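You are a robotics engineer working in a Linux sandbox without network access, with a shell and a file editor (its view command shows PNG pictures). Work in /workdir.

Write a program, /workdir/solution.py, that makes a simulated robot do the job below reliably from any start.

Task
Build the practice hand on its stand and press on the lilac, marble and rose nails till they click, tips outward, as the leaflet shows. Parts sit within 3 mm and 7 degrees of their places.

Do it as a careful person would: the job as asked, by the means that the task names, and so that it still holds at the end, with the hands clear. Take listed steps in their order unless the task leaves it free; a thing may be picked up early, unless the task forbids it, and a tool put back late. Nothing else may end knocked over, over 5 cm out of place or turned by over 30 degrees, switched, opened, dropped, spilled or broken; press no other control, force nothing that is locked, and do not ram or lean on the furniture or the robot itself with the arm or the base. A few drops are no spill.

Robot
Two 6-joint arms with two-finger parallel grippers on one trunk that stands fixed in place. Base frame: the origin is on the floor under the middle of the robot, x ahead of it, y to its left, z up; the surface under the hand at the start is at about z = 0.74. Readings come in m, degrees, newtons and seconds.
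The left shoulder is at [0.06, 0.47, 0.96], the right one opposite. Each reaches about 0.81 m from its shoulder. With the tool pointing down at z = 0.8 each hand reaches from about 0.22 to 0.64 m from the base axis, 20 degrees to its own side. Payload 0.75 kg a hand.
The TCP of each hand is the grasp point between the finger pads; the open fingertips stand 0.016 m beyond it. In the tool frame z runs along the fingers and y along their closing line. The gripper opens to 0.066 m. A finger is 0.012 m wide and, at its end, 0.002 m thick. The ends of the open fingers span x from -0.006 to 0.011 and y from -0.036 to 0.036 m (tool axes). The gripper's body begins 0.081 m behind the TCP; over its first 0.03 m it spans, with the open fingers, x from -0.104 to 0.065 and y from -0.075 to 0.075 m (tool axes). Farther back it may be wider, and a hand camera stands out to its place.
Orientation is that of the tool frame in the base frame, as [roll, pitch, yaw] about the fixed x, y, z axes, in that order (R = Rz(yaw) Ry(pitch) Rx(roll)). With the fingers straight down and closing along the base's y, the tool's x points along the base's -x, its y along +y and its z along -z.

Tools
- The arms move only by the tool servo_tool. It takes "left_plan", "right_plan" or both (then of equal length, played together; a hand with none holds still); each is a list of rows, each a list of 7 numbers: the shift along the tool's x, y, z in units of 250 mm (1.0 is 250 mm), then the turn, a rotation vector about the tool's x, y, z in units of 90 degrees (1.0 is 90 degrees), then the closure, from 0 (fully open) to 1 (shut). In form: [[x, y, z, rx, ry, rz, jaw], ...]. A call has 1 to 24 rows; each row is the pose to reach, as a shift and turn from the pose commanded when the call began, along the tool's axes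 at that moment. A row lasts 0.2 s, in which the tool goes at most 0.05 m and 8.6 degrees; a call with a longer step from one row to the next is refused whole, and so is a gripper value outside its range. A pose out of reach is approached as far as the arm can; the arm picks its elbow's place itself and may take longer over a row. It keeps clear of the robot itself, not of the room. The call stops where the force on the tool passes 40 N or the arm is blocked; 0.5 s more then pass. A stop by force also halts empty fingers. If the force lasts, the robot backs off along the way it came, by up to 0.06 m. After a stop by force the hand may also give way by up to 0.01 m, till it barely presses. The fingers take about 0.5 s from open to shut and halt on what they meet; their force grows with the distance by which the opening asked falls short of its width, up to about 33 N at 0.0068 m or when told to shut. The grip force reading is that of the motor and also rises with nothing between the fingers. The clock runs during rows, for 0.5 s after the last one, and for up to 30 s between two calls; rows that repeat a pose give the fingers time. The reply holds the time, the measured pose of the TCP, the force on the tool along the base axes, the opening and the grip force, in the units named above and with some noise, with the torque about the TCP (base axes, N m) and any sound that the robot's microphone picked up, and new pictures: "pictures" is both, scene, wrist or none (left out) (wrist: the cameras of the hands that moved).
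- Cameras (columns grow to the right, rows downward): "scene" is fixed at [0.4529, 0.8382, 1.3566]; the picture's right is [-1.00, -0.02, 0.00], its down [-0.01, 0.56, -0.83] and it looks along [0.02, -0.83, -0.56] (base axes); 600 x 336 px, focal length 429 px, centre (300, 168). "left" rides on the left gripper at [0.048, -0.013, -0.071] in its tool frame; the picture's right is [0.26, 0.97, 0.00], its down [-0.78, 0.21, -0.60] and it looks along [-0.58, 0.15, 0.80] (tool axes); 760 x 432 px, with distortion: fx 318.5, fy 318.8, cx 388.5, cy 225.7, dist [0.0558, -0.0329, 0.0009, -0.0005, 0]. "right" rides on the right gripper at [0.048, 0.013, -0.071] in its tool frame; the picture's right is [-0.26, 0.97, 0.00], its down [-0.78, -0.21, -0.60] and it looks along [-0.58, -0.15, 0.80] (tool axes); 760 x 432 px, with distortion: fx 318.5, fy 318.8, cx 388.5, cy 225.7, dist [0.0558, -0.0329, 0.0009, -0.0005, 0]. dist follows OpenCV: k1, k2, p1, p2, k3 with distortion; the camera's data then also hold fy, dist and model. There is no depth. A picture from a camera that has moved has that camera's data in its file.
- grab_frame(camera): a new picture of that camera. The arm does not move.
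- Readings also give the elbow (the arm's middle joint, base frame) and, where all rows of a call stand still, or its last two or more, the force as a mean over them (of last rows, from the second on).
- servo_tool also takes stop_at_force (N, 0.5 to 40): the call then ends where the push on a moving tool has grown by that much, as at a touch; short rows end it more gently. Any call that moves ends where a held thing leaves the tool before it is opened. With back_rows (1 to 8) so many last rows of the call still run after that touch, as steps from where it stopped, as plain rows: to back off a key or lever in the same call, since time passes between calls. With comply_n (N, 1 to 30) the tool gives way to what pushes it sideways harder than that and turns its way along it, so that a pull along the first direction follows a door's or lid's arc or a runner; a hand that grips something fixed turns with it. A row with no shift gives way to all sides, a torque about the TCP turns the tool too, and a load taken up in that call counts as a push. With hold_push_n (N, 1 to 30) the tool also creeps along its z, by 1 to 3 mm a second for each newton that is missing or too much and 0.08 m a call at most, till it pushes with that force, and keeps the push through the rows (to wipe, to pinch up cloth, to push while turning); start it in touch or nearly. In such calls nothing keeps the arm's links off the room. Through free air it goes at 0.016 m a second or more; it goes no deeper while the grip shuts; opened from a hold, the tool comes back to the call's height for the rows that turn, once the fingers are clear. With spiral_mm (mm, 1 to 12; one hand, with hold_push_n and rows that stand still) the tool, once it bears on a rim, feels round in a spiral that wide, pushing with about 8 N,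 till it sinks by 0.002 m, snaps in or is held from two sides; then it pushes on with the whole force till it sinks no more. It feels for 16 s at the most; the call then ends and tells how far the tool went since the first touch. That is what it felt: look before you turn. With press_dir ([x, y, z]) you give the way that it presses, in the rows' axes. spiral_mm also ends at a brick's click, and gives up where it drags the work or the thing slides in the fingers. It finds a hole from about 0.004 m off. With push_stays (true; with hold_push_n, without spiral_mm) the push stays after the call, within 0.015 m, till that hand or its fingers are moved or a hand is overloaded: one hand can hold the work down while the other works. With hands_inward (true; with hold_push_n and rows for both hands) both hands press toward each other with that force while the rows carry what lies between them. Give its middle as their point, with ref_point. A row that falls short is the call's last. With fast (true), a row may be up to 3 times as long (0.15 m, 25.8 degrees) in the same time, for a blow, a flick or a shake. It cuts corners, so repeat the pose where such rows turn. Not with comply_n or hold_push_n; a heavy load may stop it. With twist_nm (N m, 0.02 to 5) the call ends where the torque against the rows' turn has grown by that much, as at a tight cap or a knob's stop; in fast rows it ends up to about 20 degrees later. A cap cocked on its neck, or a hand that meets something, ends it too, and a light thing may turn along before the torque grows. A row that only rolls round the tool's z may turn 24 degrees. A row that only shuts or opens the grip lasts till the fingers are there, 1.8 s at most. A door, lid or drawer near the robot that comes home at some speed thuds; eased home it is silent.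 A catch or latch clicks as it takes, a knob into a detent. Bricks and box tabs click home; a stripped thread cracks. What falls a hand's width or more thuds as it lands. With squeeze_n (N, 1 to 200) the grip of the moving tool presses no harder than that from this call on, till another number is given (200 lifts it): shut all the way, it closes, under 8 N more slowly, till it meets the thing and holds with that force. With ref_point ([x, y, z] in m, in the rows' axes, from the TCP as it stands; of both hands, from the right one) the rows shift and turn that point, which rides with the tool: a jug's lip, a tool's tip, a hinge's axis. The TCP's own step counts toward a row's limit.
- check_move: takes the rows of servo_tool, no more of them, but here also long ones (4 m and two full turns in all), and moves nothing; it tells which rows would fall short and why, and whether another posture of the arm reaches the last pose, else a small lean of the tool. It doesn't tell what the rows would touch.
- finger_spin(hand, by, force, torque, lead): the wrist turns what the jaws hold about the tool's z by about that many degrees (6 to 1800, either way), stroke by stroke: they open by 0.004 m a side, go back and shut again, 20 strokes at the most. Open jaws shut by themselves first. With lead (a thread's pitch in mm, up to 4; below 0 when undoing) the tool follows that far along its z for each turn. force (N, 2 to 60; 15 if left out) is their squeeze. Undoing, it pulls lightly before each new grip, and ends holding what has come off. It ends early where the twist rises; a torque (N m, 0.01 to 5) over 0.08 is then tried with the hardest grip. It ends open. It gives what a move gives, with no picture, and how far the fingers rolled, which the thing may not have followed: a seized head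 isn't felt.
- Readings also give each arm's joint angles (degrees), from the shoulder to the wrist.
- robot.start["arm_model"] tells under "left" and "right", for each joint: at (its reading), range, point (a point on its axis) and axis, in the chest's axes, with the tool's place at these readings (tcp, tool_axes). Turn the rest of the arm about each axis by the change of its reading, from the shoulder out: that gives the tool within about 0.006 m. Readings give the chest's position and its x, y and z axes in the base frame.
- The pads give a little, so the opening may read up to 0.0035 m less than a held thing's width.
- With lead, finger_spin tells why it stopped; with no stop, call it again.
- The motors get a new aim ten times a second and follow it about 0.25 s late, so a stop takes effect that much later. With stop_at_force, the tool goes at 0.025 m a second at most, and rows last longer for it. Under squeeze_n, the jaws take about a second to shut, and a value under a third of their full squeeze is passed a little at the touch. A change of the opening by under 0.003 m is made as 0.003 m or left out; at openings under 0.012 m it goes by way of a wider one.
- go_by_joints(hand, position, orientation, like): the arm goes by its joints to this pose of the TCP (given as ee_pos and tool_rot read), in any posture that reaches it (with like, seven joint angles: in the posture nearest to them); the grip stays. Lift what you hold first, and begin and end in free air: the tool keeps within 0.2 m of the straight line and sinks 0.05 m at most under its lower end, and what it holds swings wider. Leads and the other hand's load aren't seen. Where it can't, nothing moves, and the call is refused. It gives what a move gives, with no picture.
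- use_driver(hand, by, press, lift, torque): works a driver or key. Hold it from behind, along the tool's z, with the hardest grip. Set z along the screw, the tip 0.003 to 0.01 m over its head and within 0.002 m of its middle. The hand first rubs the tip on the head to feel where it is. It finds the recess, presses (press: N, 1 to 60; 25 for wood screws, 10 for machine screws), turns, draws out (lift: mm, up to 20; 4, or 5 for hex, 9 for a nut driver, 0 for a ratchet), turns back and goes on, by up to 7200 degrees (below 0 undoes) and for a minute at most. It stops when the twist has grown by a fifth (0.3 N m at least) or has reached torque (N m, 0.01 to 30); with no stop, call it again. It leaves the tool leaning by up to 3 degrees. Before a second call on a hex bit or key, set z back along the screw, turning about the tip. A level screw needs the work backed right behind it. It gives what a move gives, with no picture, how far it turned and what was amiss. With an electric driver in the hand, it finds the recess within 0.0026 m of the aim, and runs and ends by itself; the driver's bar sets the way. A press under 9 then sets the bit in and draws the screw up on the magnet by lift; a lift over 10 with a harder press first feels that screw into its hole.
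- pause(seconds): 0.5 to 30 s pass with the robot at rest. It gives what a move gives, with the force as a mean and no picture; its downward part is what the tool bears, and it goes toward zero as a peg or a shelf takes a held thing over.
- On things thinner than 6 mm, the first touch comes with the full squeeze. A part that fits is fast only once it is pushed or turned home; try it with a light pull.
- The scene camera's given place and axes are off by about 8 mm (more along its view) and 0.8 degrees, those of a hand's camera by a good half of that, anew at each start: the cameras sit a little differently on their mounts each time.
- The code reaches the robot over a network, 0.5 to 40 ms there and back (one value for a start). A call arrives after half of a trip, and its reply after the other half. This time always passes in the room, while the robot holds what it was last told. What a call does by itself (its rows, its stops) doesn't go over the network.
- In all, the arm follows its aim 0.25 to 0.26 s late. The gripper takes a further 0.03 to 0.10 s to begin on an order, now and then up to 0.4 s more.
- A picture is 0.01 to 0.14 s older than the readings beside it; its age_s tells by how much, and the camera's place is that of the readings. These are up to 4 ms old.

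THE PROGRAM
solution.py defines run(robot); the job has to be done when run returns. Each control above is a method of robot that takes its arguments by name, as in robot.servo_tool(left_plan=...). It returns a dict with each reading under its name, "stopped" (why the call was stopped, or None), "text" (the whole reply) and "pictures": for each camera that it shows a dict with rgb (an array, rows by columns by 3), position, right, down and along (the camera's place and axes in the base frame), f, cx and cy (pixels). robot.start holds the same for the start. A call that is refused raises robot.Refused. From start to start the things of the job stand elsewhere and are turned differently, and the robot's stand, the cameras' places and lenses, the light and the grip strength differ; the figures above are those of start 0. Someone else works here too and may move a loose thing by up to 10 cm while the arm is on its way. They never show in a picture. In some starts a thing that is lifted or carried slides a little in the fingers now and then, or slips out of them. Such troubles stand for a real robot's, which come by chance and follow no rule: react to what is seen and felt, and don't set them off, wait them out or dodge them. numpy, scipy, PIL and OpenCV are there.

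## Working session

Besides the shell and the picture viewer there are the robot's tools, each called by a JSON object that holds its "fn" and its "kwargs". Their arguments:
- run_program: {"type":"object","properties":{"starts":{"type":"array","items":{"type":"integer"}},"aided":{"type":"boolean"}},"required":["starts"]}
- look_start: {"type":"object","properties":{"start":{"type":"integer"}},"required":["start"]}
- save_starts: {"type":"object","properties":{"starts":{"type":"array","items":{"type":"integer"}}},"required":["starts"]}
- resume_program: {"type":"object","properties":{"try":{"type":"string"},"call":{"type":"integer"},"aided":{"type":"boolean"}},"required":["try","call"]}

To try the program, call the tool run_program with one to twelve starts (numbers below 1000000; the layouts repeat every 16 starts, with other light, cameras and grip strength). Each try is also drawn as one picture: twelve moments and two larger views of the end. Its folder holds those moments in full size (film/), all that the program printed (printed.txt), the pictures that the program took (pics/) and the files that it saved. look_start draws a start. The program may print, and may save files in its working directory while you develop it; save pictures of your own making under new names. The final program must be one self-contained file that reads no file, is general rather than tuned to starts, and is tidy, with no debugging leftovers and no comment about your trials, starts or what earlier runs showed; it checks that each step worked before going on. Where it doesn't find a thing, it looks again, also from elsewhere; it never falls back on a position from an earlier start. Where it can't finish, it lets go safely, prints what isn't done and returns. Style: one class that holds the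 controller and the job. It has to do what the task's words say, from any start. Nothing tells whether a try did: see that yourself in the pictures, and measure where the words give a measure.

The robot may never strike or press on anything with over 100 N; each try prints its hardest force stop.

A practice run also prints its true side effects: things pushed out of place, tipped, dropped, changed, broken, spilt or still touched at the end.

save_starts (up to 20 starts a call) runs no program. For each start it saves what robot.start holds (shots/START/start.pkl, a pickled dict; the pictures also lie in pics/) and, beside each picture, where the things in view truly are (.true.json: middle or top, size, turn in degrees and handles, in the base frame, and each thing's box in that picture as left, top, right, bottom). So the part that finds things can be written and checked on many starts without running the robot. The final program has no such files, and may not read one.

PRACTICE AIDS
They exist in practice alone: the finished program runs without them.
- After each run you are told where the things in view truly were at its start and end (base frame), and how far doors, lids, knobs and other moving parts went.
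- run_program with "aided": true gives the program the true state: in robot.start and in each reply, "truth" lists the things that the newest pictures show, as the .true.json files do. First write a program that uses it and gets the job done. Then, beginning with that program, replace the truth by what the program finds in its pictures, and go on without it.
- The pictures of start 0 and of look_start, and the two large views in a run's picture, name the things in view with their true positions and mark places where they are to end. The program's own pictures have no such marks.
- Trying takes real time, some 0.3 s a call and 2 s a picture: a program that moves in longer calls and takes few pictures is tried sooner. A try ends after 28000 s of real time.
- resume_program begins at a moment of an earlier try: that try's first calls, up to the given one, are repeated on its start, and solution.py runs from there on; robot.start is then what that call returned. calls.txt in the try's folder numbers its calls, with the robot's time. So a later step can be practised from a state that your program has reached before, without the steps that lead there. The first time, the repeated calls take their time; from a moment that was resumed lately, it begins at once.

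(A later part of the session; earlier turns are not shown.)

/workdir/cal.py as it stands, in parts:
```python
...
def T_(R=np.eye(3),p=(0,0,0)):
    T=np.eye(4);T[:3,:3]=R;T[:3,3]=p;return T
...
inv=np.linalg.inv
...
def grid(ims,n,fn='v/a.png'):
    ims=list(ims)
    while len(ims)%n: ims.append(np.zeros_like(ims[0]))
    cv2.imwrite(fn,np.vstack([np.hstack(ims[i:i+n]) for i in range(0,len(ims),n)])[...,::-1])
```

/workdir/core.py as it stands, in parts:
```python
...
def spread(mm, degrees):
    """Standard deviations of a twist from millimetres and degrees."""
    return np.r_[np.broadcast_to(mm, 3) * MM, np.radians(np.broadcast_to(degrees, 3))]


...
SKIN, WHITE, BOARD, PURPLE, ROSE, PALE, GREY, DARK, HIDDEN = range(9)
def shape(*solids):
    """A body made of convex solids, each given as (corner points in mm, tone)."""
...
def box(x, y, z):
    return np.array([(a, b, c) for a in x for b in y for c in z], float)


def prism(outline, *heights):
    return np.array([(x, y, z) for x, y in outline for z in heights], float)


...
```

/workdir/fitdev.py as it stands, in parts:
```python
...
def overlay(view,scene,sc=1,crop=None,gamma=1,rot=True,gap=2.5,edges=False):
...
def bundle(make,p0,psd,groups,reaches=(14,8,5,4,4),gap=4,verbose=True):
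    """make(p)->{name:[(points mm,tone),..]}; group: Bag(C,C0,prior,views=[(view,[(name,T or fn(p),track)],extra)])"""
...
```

View /workdir/v/a.png

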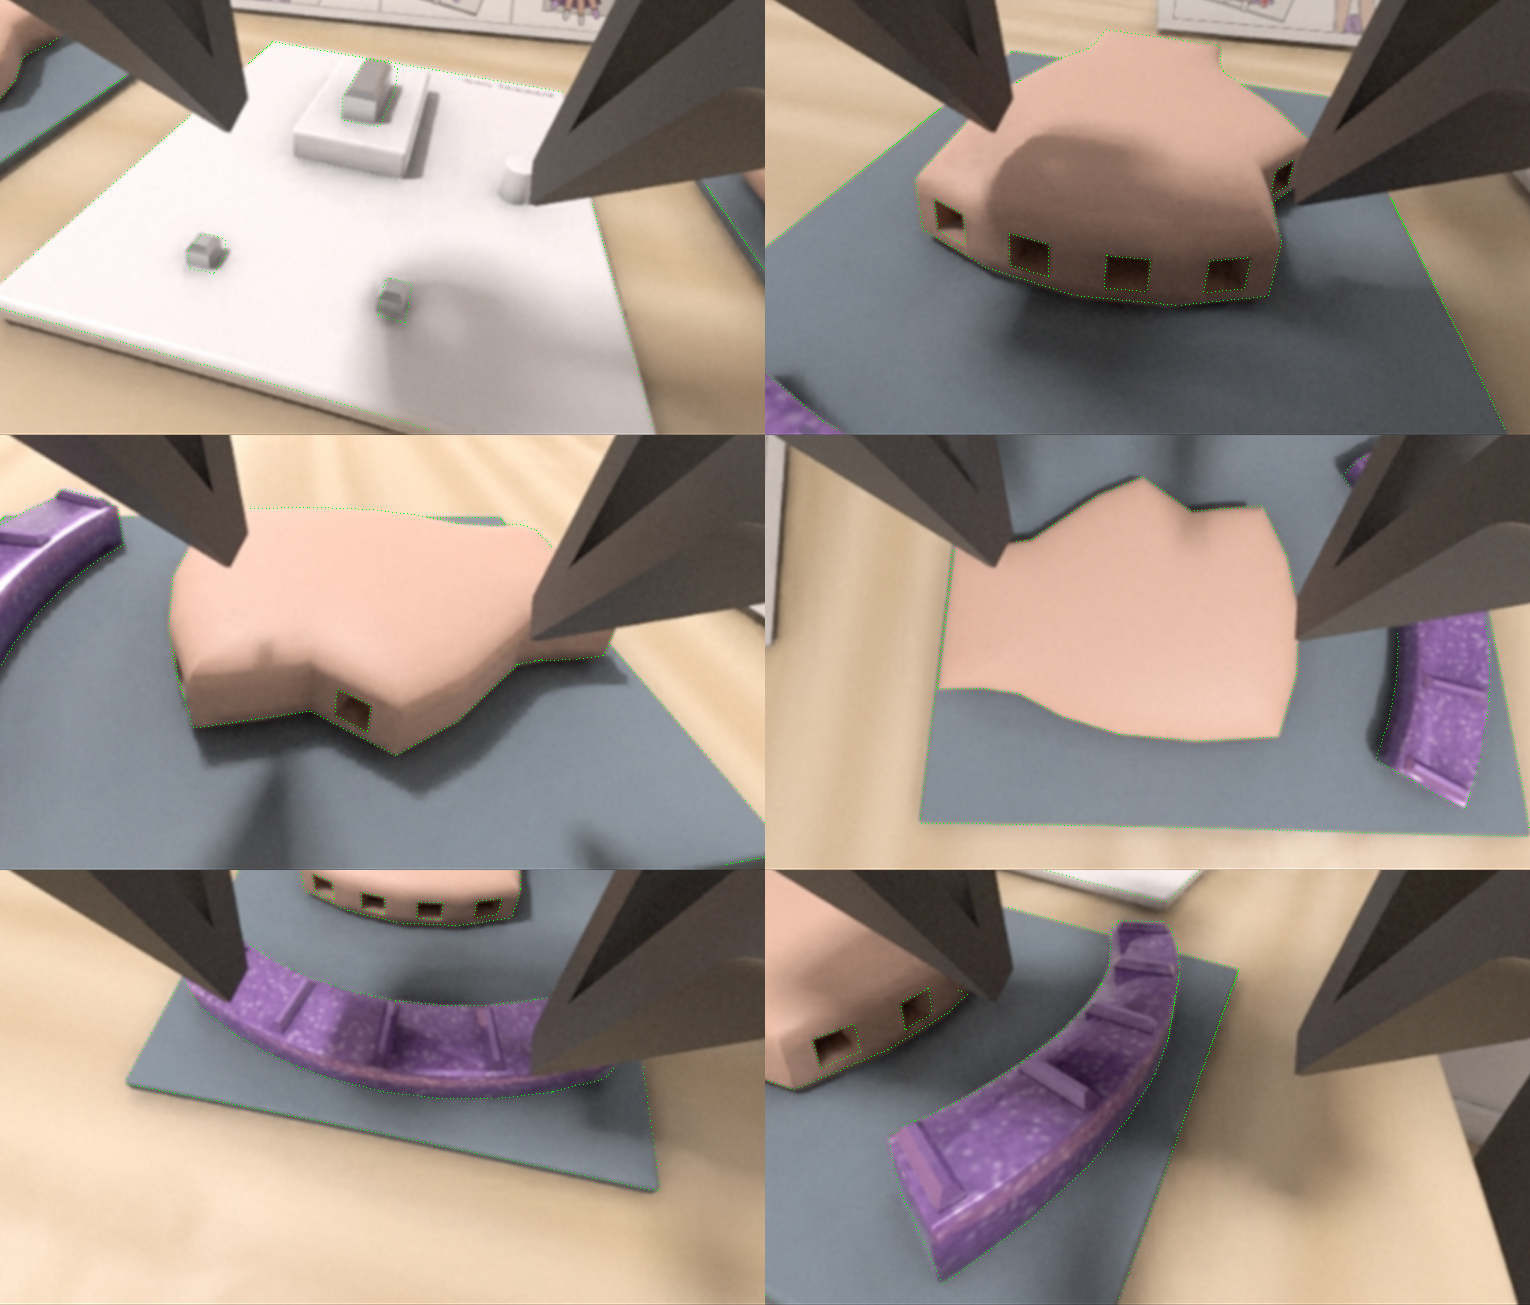

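```bash
cd /workdir && cat > an12.py <<'EOF'
from fitdev import *
G,S,PB,FB=pickle.load(open('m_cams.pkl','rb'))
P0=dict(w=(8.5,.5),h=(8,.3),wt=(10,.5),ht=(9,.3),e=(3,1),k=(.9,.1),kt=(.75,.1),bed=(3,1),tw=(6.8,1),tb=(7,1),t2=(.7,.2),t3=(.2,.2),tz=(0,2),Lm=(75,1),Ll=(85,1),Lt=(57,1),pw=(4.5,.5),pl=(16,1),pc=(2,1),y0=(0,1),
 n0=(5,1),n1=(7.4,.5),n2=(7.4,.5),n3=(6,1),n4=(4,1),nl=(13.5,.5),nh=(3,1),nt=(5,.5),ns=(.6,.2),ny=(0,1))
names=list(P0);D=lambda p:Bag(**dict(zip(names,p)))
a=np.radians(np.arange(16)*22.5+11.25)
def ring(y,w,h,e,z=0): 
    r=(np.abs(np.cos(a))**e+np.abs(np.sin(a))**e)**(-1/e);return np.c_[w*r*np.cos(a),np.full(16,y),z+h*r*np.sin(a)]
def finger(d,L,w,h,k):
    body=np.vstack([ring(0,w,h,d.e),ring(-.4*L,w,h,d.e),ring(20-L,w*k,h*k,d.e)])
    hh=(d.tb+d.bed)/2;zc=(d.bed-d.tb)/2
    tip=np.vstack([ring(21-L,d.tw,hh,d.e,zc),ring(9-L,d.tw,hh*.95,d.e,zc+hh*.05),ring(3.5-L,d.tw*d.t2,hh*d.t2,d.e,zc*d.t2+d.tz*(1-d.t2)),ring(-L,d.tw*d.t3,hh*d.t3,d.e,zc*d.t3+d.tz*(1-d.t3))])
    peg=np.vstack([box((-d.pw,d.pw),(0.01,d.pl-d.pc),(-d.pw,d.pw)),box((d.pc-d.pw,d.pw-d.pc),(d.pl,),(d.pc-d.pw,d.pw-d.pc))])
    return [(body,SKIN),(tip,SKIN),(peg,PALE)]
def nail(d,t):
    o=np.array([(s*x,y) for s in (1,-1) for x,y in ((d.n0,d.nl),(d.n1,10.5),(d.n2,0),(d.n3,-6),(d.n4,-10.3),(1,-d.nl))])
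    return [(np.vstack([prism(o,0),prism(o[o[:,1]>-9]*1.0001,d.nh),prism(o*[d.ns,.9]+[0,.5],d.nt)[o[:,1]>-9]]),t)]
def make(p):
    d=D(p)
    return {'S':[(box((-90,90),(-100,100),(8.6,8.7)),WHITE)],'FB':[(box((-105,105),(-100,100),(5.9,6)),BOARD)],'m':finger(d,d.Lm,d.w,d.h,d.k),'l':finger(d,d.Ll,d.w,d.h,d.k),'t':finger(d,d.Lt,d.wt,d.ht,d.kt),'r':nail(d,ROSE),'p':nail(d,PURPLE),'w':nail(d,PALE)}
f=lambda y,z:lambda p:T_(Rz(-90),[.5165+D(p).y0*1e-3,y,z])
n=lambda y:lambda p:T_(Rz(-90),[.372+D(p).ny*1e-3,y,.758])
W=[('S',S,True),('FB',FB,True),('l',f(-.09,.754),True),('t',f(-.13,.755),True),('m',f(-.17,.754),True),('m',f(-.25,.754),True)]+[(k,n(-.09-.04*i),True) for i,k in enumerate('wprwp')]
G=[g for g in G if g.h=='right' or g.i in (4,16,28)]
for g in G: g.views=[(g.view,W,g.occ)];g.C=g.C0;g.prior=spread(1,.3)
p0=np.array([P0[n][0] for n in names],float);ps=[P0[n][1] for n in names]
p,sd=bundle(make,p0,ps,G,reaches=(10,8,6,5,4,4),gap=3)
print(' '.join(f'{n}={v:.2f}({s:.2f})' for n,v,s in zip(names,p,sd)))
print([(g.i,round(float(g.rms),2)) for g in G])
B={k:shape(*v) for k,v in make(p).items()}
ims=[]
for g in G:
    if g.i in (62,66,68,78): ims.append(overlay(g.view,[(B[k],inv(g.C)@(T(p) if callable(T) else T)) for k,T,_ in W]+g.occ,2,(200,30,580,320),gamma=.7))
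grid(ims,2)
EOF
time python3 an12.py
```

```text
tone 0 n 3219 hit 0.81 mean -0.02 rms 0.52
tone 1 n 1266 hit 0.71 mean -0.15 rms 0.53
tone 2 n 2628 hit 0.75 mean -0.22 rms 0.41
tone 3 n 457 hit 0.72 mean -0.04 rms 0.67
tone 4 n 400 hit 0.77 mean -0.03 rms 0.58
tone 5 n 1204 hit 0.73 mean -0.04 rms 0.55
w=8.27(0.04) h=8.11(0.10) wt=9.84(0.07) ht=9.15(0.13) e=3.03(0.09) k=0.91(0.01) kt=0.80(0.01) bed=3.47(0.15) tw=7.19(0.05) tb=6.76(0.17) t2=0.77(0.01) t3=0.13(0.03) tz=5.05(0.30) Lm=74.52(0.12) Ll=84.55(0.20) Lt=56.52(0.14) pw=4.55(0.04) pl=17.97(0.27) pc=2.66(0.31) y0=-0.82(0.07) n0=4.57(0.14) n1=7.06(0.06) n2=7.00(0.05) n3=5.92(0.07) n4=3.93(0.10) nl=13.52(0.07) nh=2.97(0.09) nt=5.91(0.21) ns=0.37(0.08) ny=-0.64(0.06)
[(4, 0.32), (16, 0.38), (28, 0.28), (62, 0.47), (64, 0.62), (66, 0.62), (68, 0.44), (70, 0.52), (72, 0.5), (74, 0.51), (76, 0.51), (78, 0.63)]
real	0m4.679s
user	0m4.251s
sys	0m0.644s
```

View /workdir/v/a.png

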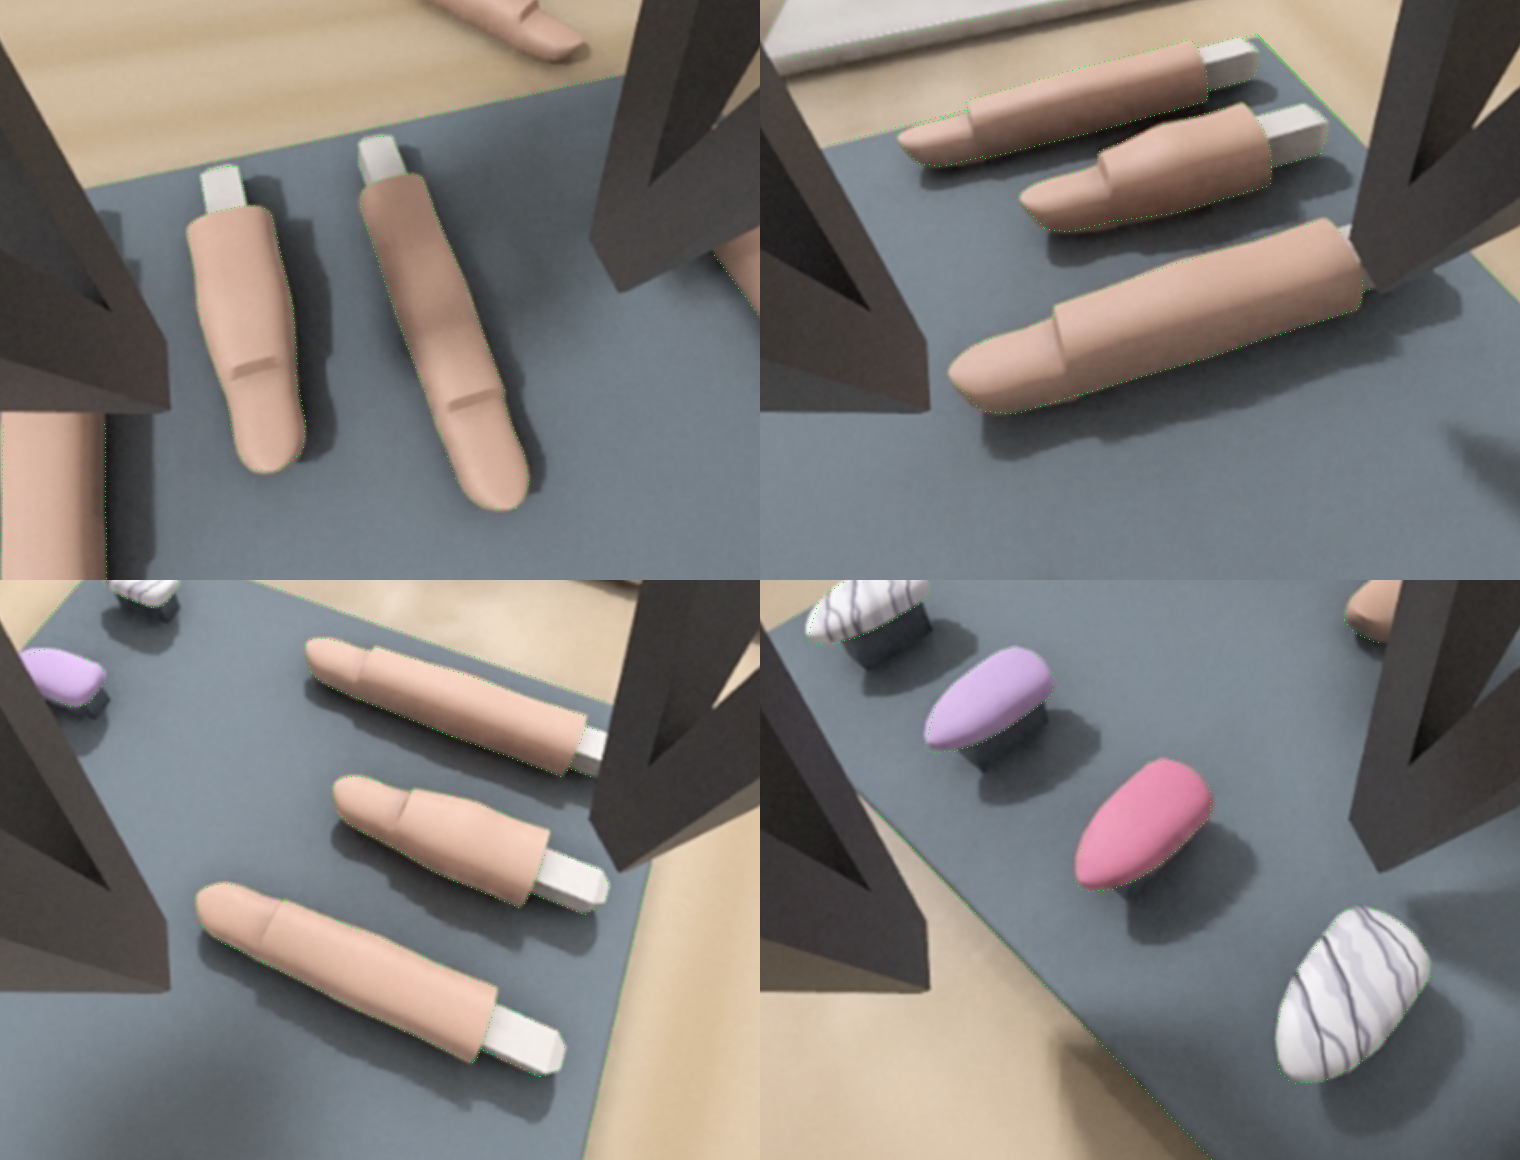

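```bash
cd /workdir; ls; wc -l core.py fitdev.py dev.py cal.py an9.py an11.py an12.py solution.py; cat core.py
```

```text
__pycache__
an1.py
an10.py
an11.py
an12.py
an2.py
an3.py
an4.py
an5.py
an6.py
an7.py
an8.py
an9.py
cal.py
core.py
dev.py
fitdev.py
m_cams.pkl
m_jaw.pkl
pics
runs
sheet.py
shots
solution.py
start0
up.py
v
  199 core.py
  110 fitdev.py
   61 dev.py
   38 cal.py
   40 an9.py
   36 an11.py
   34 an12.py
   37 solution.py
  555 total
from types import SimpleNamespace as Bag

import cv2
import numpy as np
from numpy.linalg import inv, norm
from scipy.spatial import ConvexHull
from scipy.spatial.transform import Rotation
from scipy.special import expit

MM = 0.001


# ---------------------------------------------------------------- poses

def pose(place=(0, 0, 0), turn=None):
    T = np.eye(4)
    T[:3, 3] = place
    if turn is not None:
        T[:3, :3] = turn
    return T


def shift(x=0.0, y=0.0, z=0.0):
    return pose((x, y, z))


def spin(axis, degrees):
    return pose(turn=Rotation.from_euler(axis, degrees, degrees=True).as_matrix())


def from_twist(v):
    return pose(v[:3], Rotation.from_rotvec(v[3:]).as_matrix())


def to_twist(T):
    return np.r_[T[:3, 3], Rotation.from_matrix(T[:3, :3]).as_rotvec()]


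def apply(T, points):
    return np.asarray(points) @ T[:3, :3].T + T[:3, 3]


def spread(mm, degrees):
    """Standard deviations of a twist from millimetres and degrees."""
    return np.r_[np.broadcast_to(mm, 3) * MM, np.radians(np.broadcast_to(degrees, 3))]


# ---------------------------------------------------------------- shapes

SKIN, WHITE, BOARD, PURPLE, ROSE, PALE, GREY, DARK, HIDDEN = range(9)


def shape(*solids):
    """A body made of convex solids, each given as (corner points in mm, tone)."""
    planes, first, edges, normals, owner, corners = [], [], [], [], [], []
    for k, (points, _) in enumerate(solids):
        points = np.asarray(points, float)
        hull = ConvexHull(points)
        faces, face = np.unique(hull.equations.round(5), axis=0, return_inverse=True)
        face = face.ravel()
        for a, (triangle, others) in enumerate(zip(hull.simplices, hull.neighbors)):
            for j, b in enumerate(others):
                if a < b and face[a] != face[b]:
                    edges.append(points[np.delete(triangle, j)] * MM)
                    normals.append(faces[[face[a], face[b]], :3])
                    owner.append(k)
        first.append(sum(map(len, planes)))
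        planes.append(faces * [1, 1, 1, MM])
        corners.append(points[hull.vertices] * MM)
    return Bag(planes=np.vstack(planes), first=np.array(first), edges=np.array(edges),
               normals=np.array(normals), owner=np.array(owner), corners=corners,
               middles=np.array([c.mean(0) for c in corners]), tones=np.array([s[1] for s in solids]))


def box(x, y, z):
    return np.array([(a, b, c) for a in x for b in y for c in z], float)


def prism(outline, *heights):
    return np.array([(x, y, z) for x, y in outline for z in heights], float)


def cast(body, origin, rays):
    """Depth (in ray lengths) and tone of the first solid that each ray meets."""
    slope = rays.astype(np.float32) @ body.planes[:, :3].T.astype(np.float32)
    slope[slope == 0] = 1e-12
    t = (-(body.planes[:, :3] @ origin + body.planes[:, 3])).astype(np.float32) / slope
    enter = np.maximum.reduceat(np.where(slope < 0, t, -np.inf), body.first, axis=1)
    leave = np.minimum.reduceat(np.where(slope > 0, t, np.inf), body.first, axis=1)
    enter[(enter > leave) | (leave < 0)] = np.inf
    return enter.min(1), body.tones[enter.argmin(1)]


# ---------------------------------------------------------------- pictures

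def project(view, points):
    """Pixels of points given in the camera frame; points out of sight fall far outside."""
    z = np.maximum(points[..., 2], 1e-4)
    x, y = points[..., 0] / z, points[..., 1] / z
    r = x * x + y * y
    k1, k2, p1, p2 = view.dist[:4]
    inner = np.minimum(r, 2.5)
    gain = 1 + k1 * inner + k2 * inner * inner
    u = x * gain + 2 * p1 * x * y * (r < 2.5) + p2 * (inner + 2 * x * x * (r < 2.5))
    v = y * gain + 2 * p2 * x * y * (r < 2.5) + p1 * (inner + 2 * y * y * (r < 2.5))
    return np.stack([u, v], -1) * view.focal + view.centre


def sample(image, pixels):
    pixels = np.clip(pixels, -99, 9999).astype(np.float32)
    return cv2.remap(image, pixels[..., 0], pixels[..., 1], cv2.INTER_LINEAR, borderMode=cv2.BORDER_REPLICATE)


def in_frame(view, pixels, margin=3):
    return np.all((pixels > margin) & (pixels < np.array(view.rgb.shape[1::-1]) - 1 - margin), axis=-1)


def develop(picture, cast_uv=(0.0, 0.0)):
    """A picture with its lens data and, for each colour tone, a map of where it shows."""
    raw = picture['rgb'].astype(np.float32)
    log = np.log(cv2.GaussianBlur(raw, (0, 0), 1.0) + 8)
    u, v = log[..., 0] - log[..., 1] - cast_uv[0], log[..., 2] - log[..., 1] - cast_uv[1]
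    light = log.mean(2)
    neutral = expit((v + 0.10) / 0.025) * expit((0.17 - u) / 0.03) * expit((0.07 - v + u) / 0.025)
    maps = {
        SKIN: expit((u + 0.72 * v - 0.11) / 0.022) * expit((0.02 - v) / 0.03) * expit((light - 3.7) / 0.12),
        WHITE: neutral * expit((light - 4.45) / 0.12),
        BOARD: expit((v - u - 0.07) / 0.03) * expit((0.03 - u) / 0.02),
        PURPLE: expit((u + v - 0.26) / 0.06) * expit((v - 0.5 * u - 0.02) / 0.04) * expit((u - 0.06) / 0.03),
        ROSE: expit((u + v - 0.42) / 0.06) * expit((0.5 * u - v) / 0.04),
        PALE: neutral * expit((light - 4.3) / 0.12),
    }
    return Bag(rgb=cv2.GaussianBlur(raw, (0, 0), 0.7), light=light, u=u, v=v, maps=maps,
               focal=np.array([picture['f'], picture.get('fy', picture['f'])]),
               centre=np.array([picture['cx'], picture['cy']]), dist=np.asarray(picture.get('dist', np.zeros(5))))


def outline(view, body, T, scene, gap=4.0):
    """Visible outline points of a body at T in the camera frame; scene lists (body, T) of all that may hide them."""
    eye = inv(T)[:3, 3]
    facing = np.einsum('efk,ek->ef', body.normals, eye - body.edges[:, 0]) > 0
    rim = (facing[:, 0] != facing[:, 1]) & (body.tones[body.owner] != HIDDEN)
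    ends, owner = body.edges[rim], body.owner[rim]
    seen = apply(T, ends)
    length = norm(np.diff(seen[..., :2] / np.maximum(seen[..., 2:], 0.03), axis=1)[:, 0], axis=1) * view.focal[0]
    total = np.r_[0, np.cumsum(np.minimum(length, 1500))]
    at = np.arange(gap / 2, total[-1], gap)
    e = np.searchsorted(total, at, side='right') - 1
    along = ends[e, 1] - ends[e, 0]
    points = ends[e, 0] + along * ((at - total[e]) / np.diff(total)[e])[:, None]
    out = np.cross(along, points - eye)
    out *= (np.sign(np.sum(out * (points - body.middles[owner[e]]), 1)) / norm(out, axis=1))[:, None]
    here = apply(T, points)
    pixels = project(view, here)
    keep = in_frame(view, pixels) & (here[:, 2] > 0.02)
    points, out, along, here, pixels, tone = (a[keep] for a in (points, out, along, here, pixels, body.tones[owner[e]]))
    rays = apply(T, points + 0.25 * MM * out)
    depth, behind = np.full(len(rays), np.inf), np.full(len(rays), -1)
    for other, U in scene:
        back = inv(U)
        t, what = cast(other, back[:3, 3], rays @ back[:3, :3].T)
        behind = np.where(t < depth, what, behind)
        depth = np.minimum(t, depth)
    keep = ((depth - 1) * norm(rays, axis=1) > -1.5 * MM) & (behind != tone) & (behind != HIDDEN)
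    tangent = project(view, apply(T, points + 1e-4 * along / norm(along, axis=1)[:, None])) - pixels
    normal = tangent[:, ::-1] * [1, -1] / np.maximum(norm(tangent, axis=1), 1e-9)[:, None]
    normal *= np.sign(np.sum(normal * (project(view, rays) - pixels), 1))[:, None]
    return Bag(points=points[keep], pixels=pixels[keep], normal=normal[keep], tone=tone[keep], behind=behind[keep])


def find_edges(view, rim, reach):
    """For each outline point the edges met along its normal: offsets in pixels and how well each fits its tone."""
    steps = np.arange(-reach - 4, reach + 5)
    line = rim.pixels[:, None] + steps[None, :, None] * rim.normal[:, None]
    side = rim.normal[:, None, ::-1] * [1.3, -1.3]
    rgb = (sample(view.rgb, line - side) + sample(view.rgb, line) + sample(view.rgb, line + side)) / 3
    n = len(steps)

    def window(a, start):
        return sum(a[:, 4 + k:n - 4 + k] for k in range(start, start + 3)) / 3

    fit = np.zeros((len(line), n - 8))
    light = np.log(rgb.mean(2) + 8)
    darker = window(light, 1) - window(light, -3)
    for tone in np.unique(rim.tone):
        rows = rim.tone == tone
        if tone in view.maps:
            member = sample(view.maps[tone], line[rows])
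            inside = (window(member, -4) + window(member, -3)) / 2
            outside = (window(member, 1) + window(member, 2)) / 2
            fit[rows] = np.clip(1.4 * (inside - outside), 0, 1) ** 2
        else:
            fit[rows] = np.clip(darker[rows] / (0.15 if tone == GREY else 0.5), 0, 1) ** 2
    slope = norm(rgb[:, 2:] - rgb[:, :-2], axis=2)
    before, peak, after = slope[:, 2:-4], slope[:, 3:-3], slope[:, 4:-2]
    offset = steps[4:-4] + np.clip(0.5 * (before - after) / np.minimum(before - 2 * peak + after, -1e-6), -0.5, 0.5)
    strongest = cv2.dilate(peak, np.ones((1, 7), np.uint8))
    fit *= (peak >= before) & (peak > after) & in_frame(view, line[:, 4:-4], 2)
    return offset, fit * (peak / np.maximum(strongest, 1e-6)) ** 2 * peak / (peak + 8)
```

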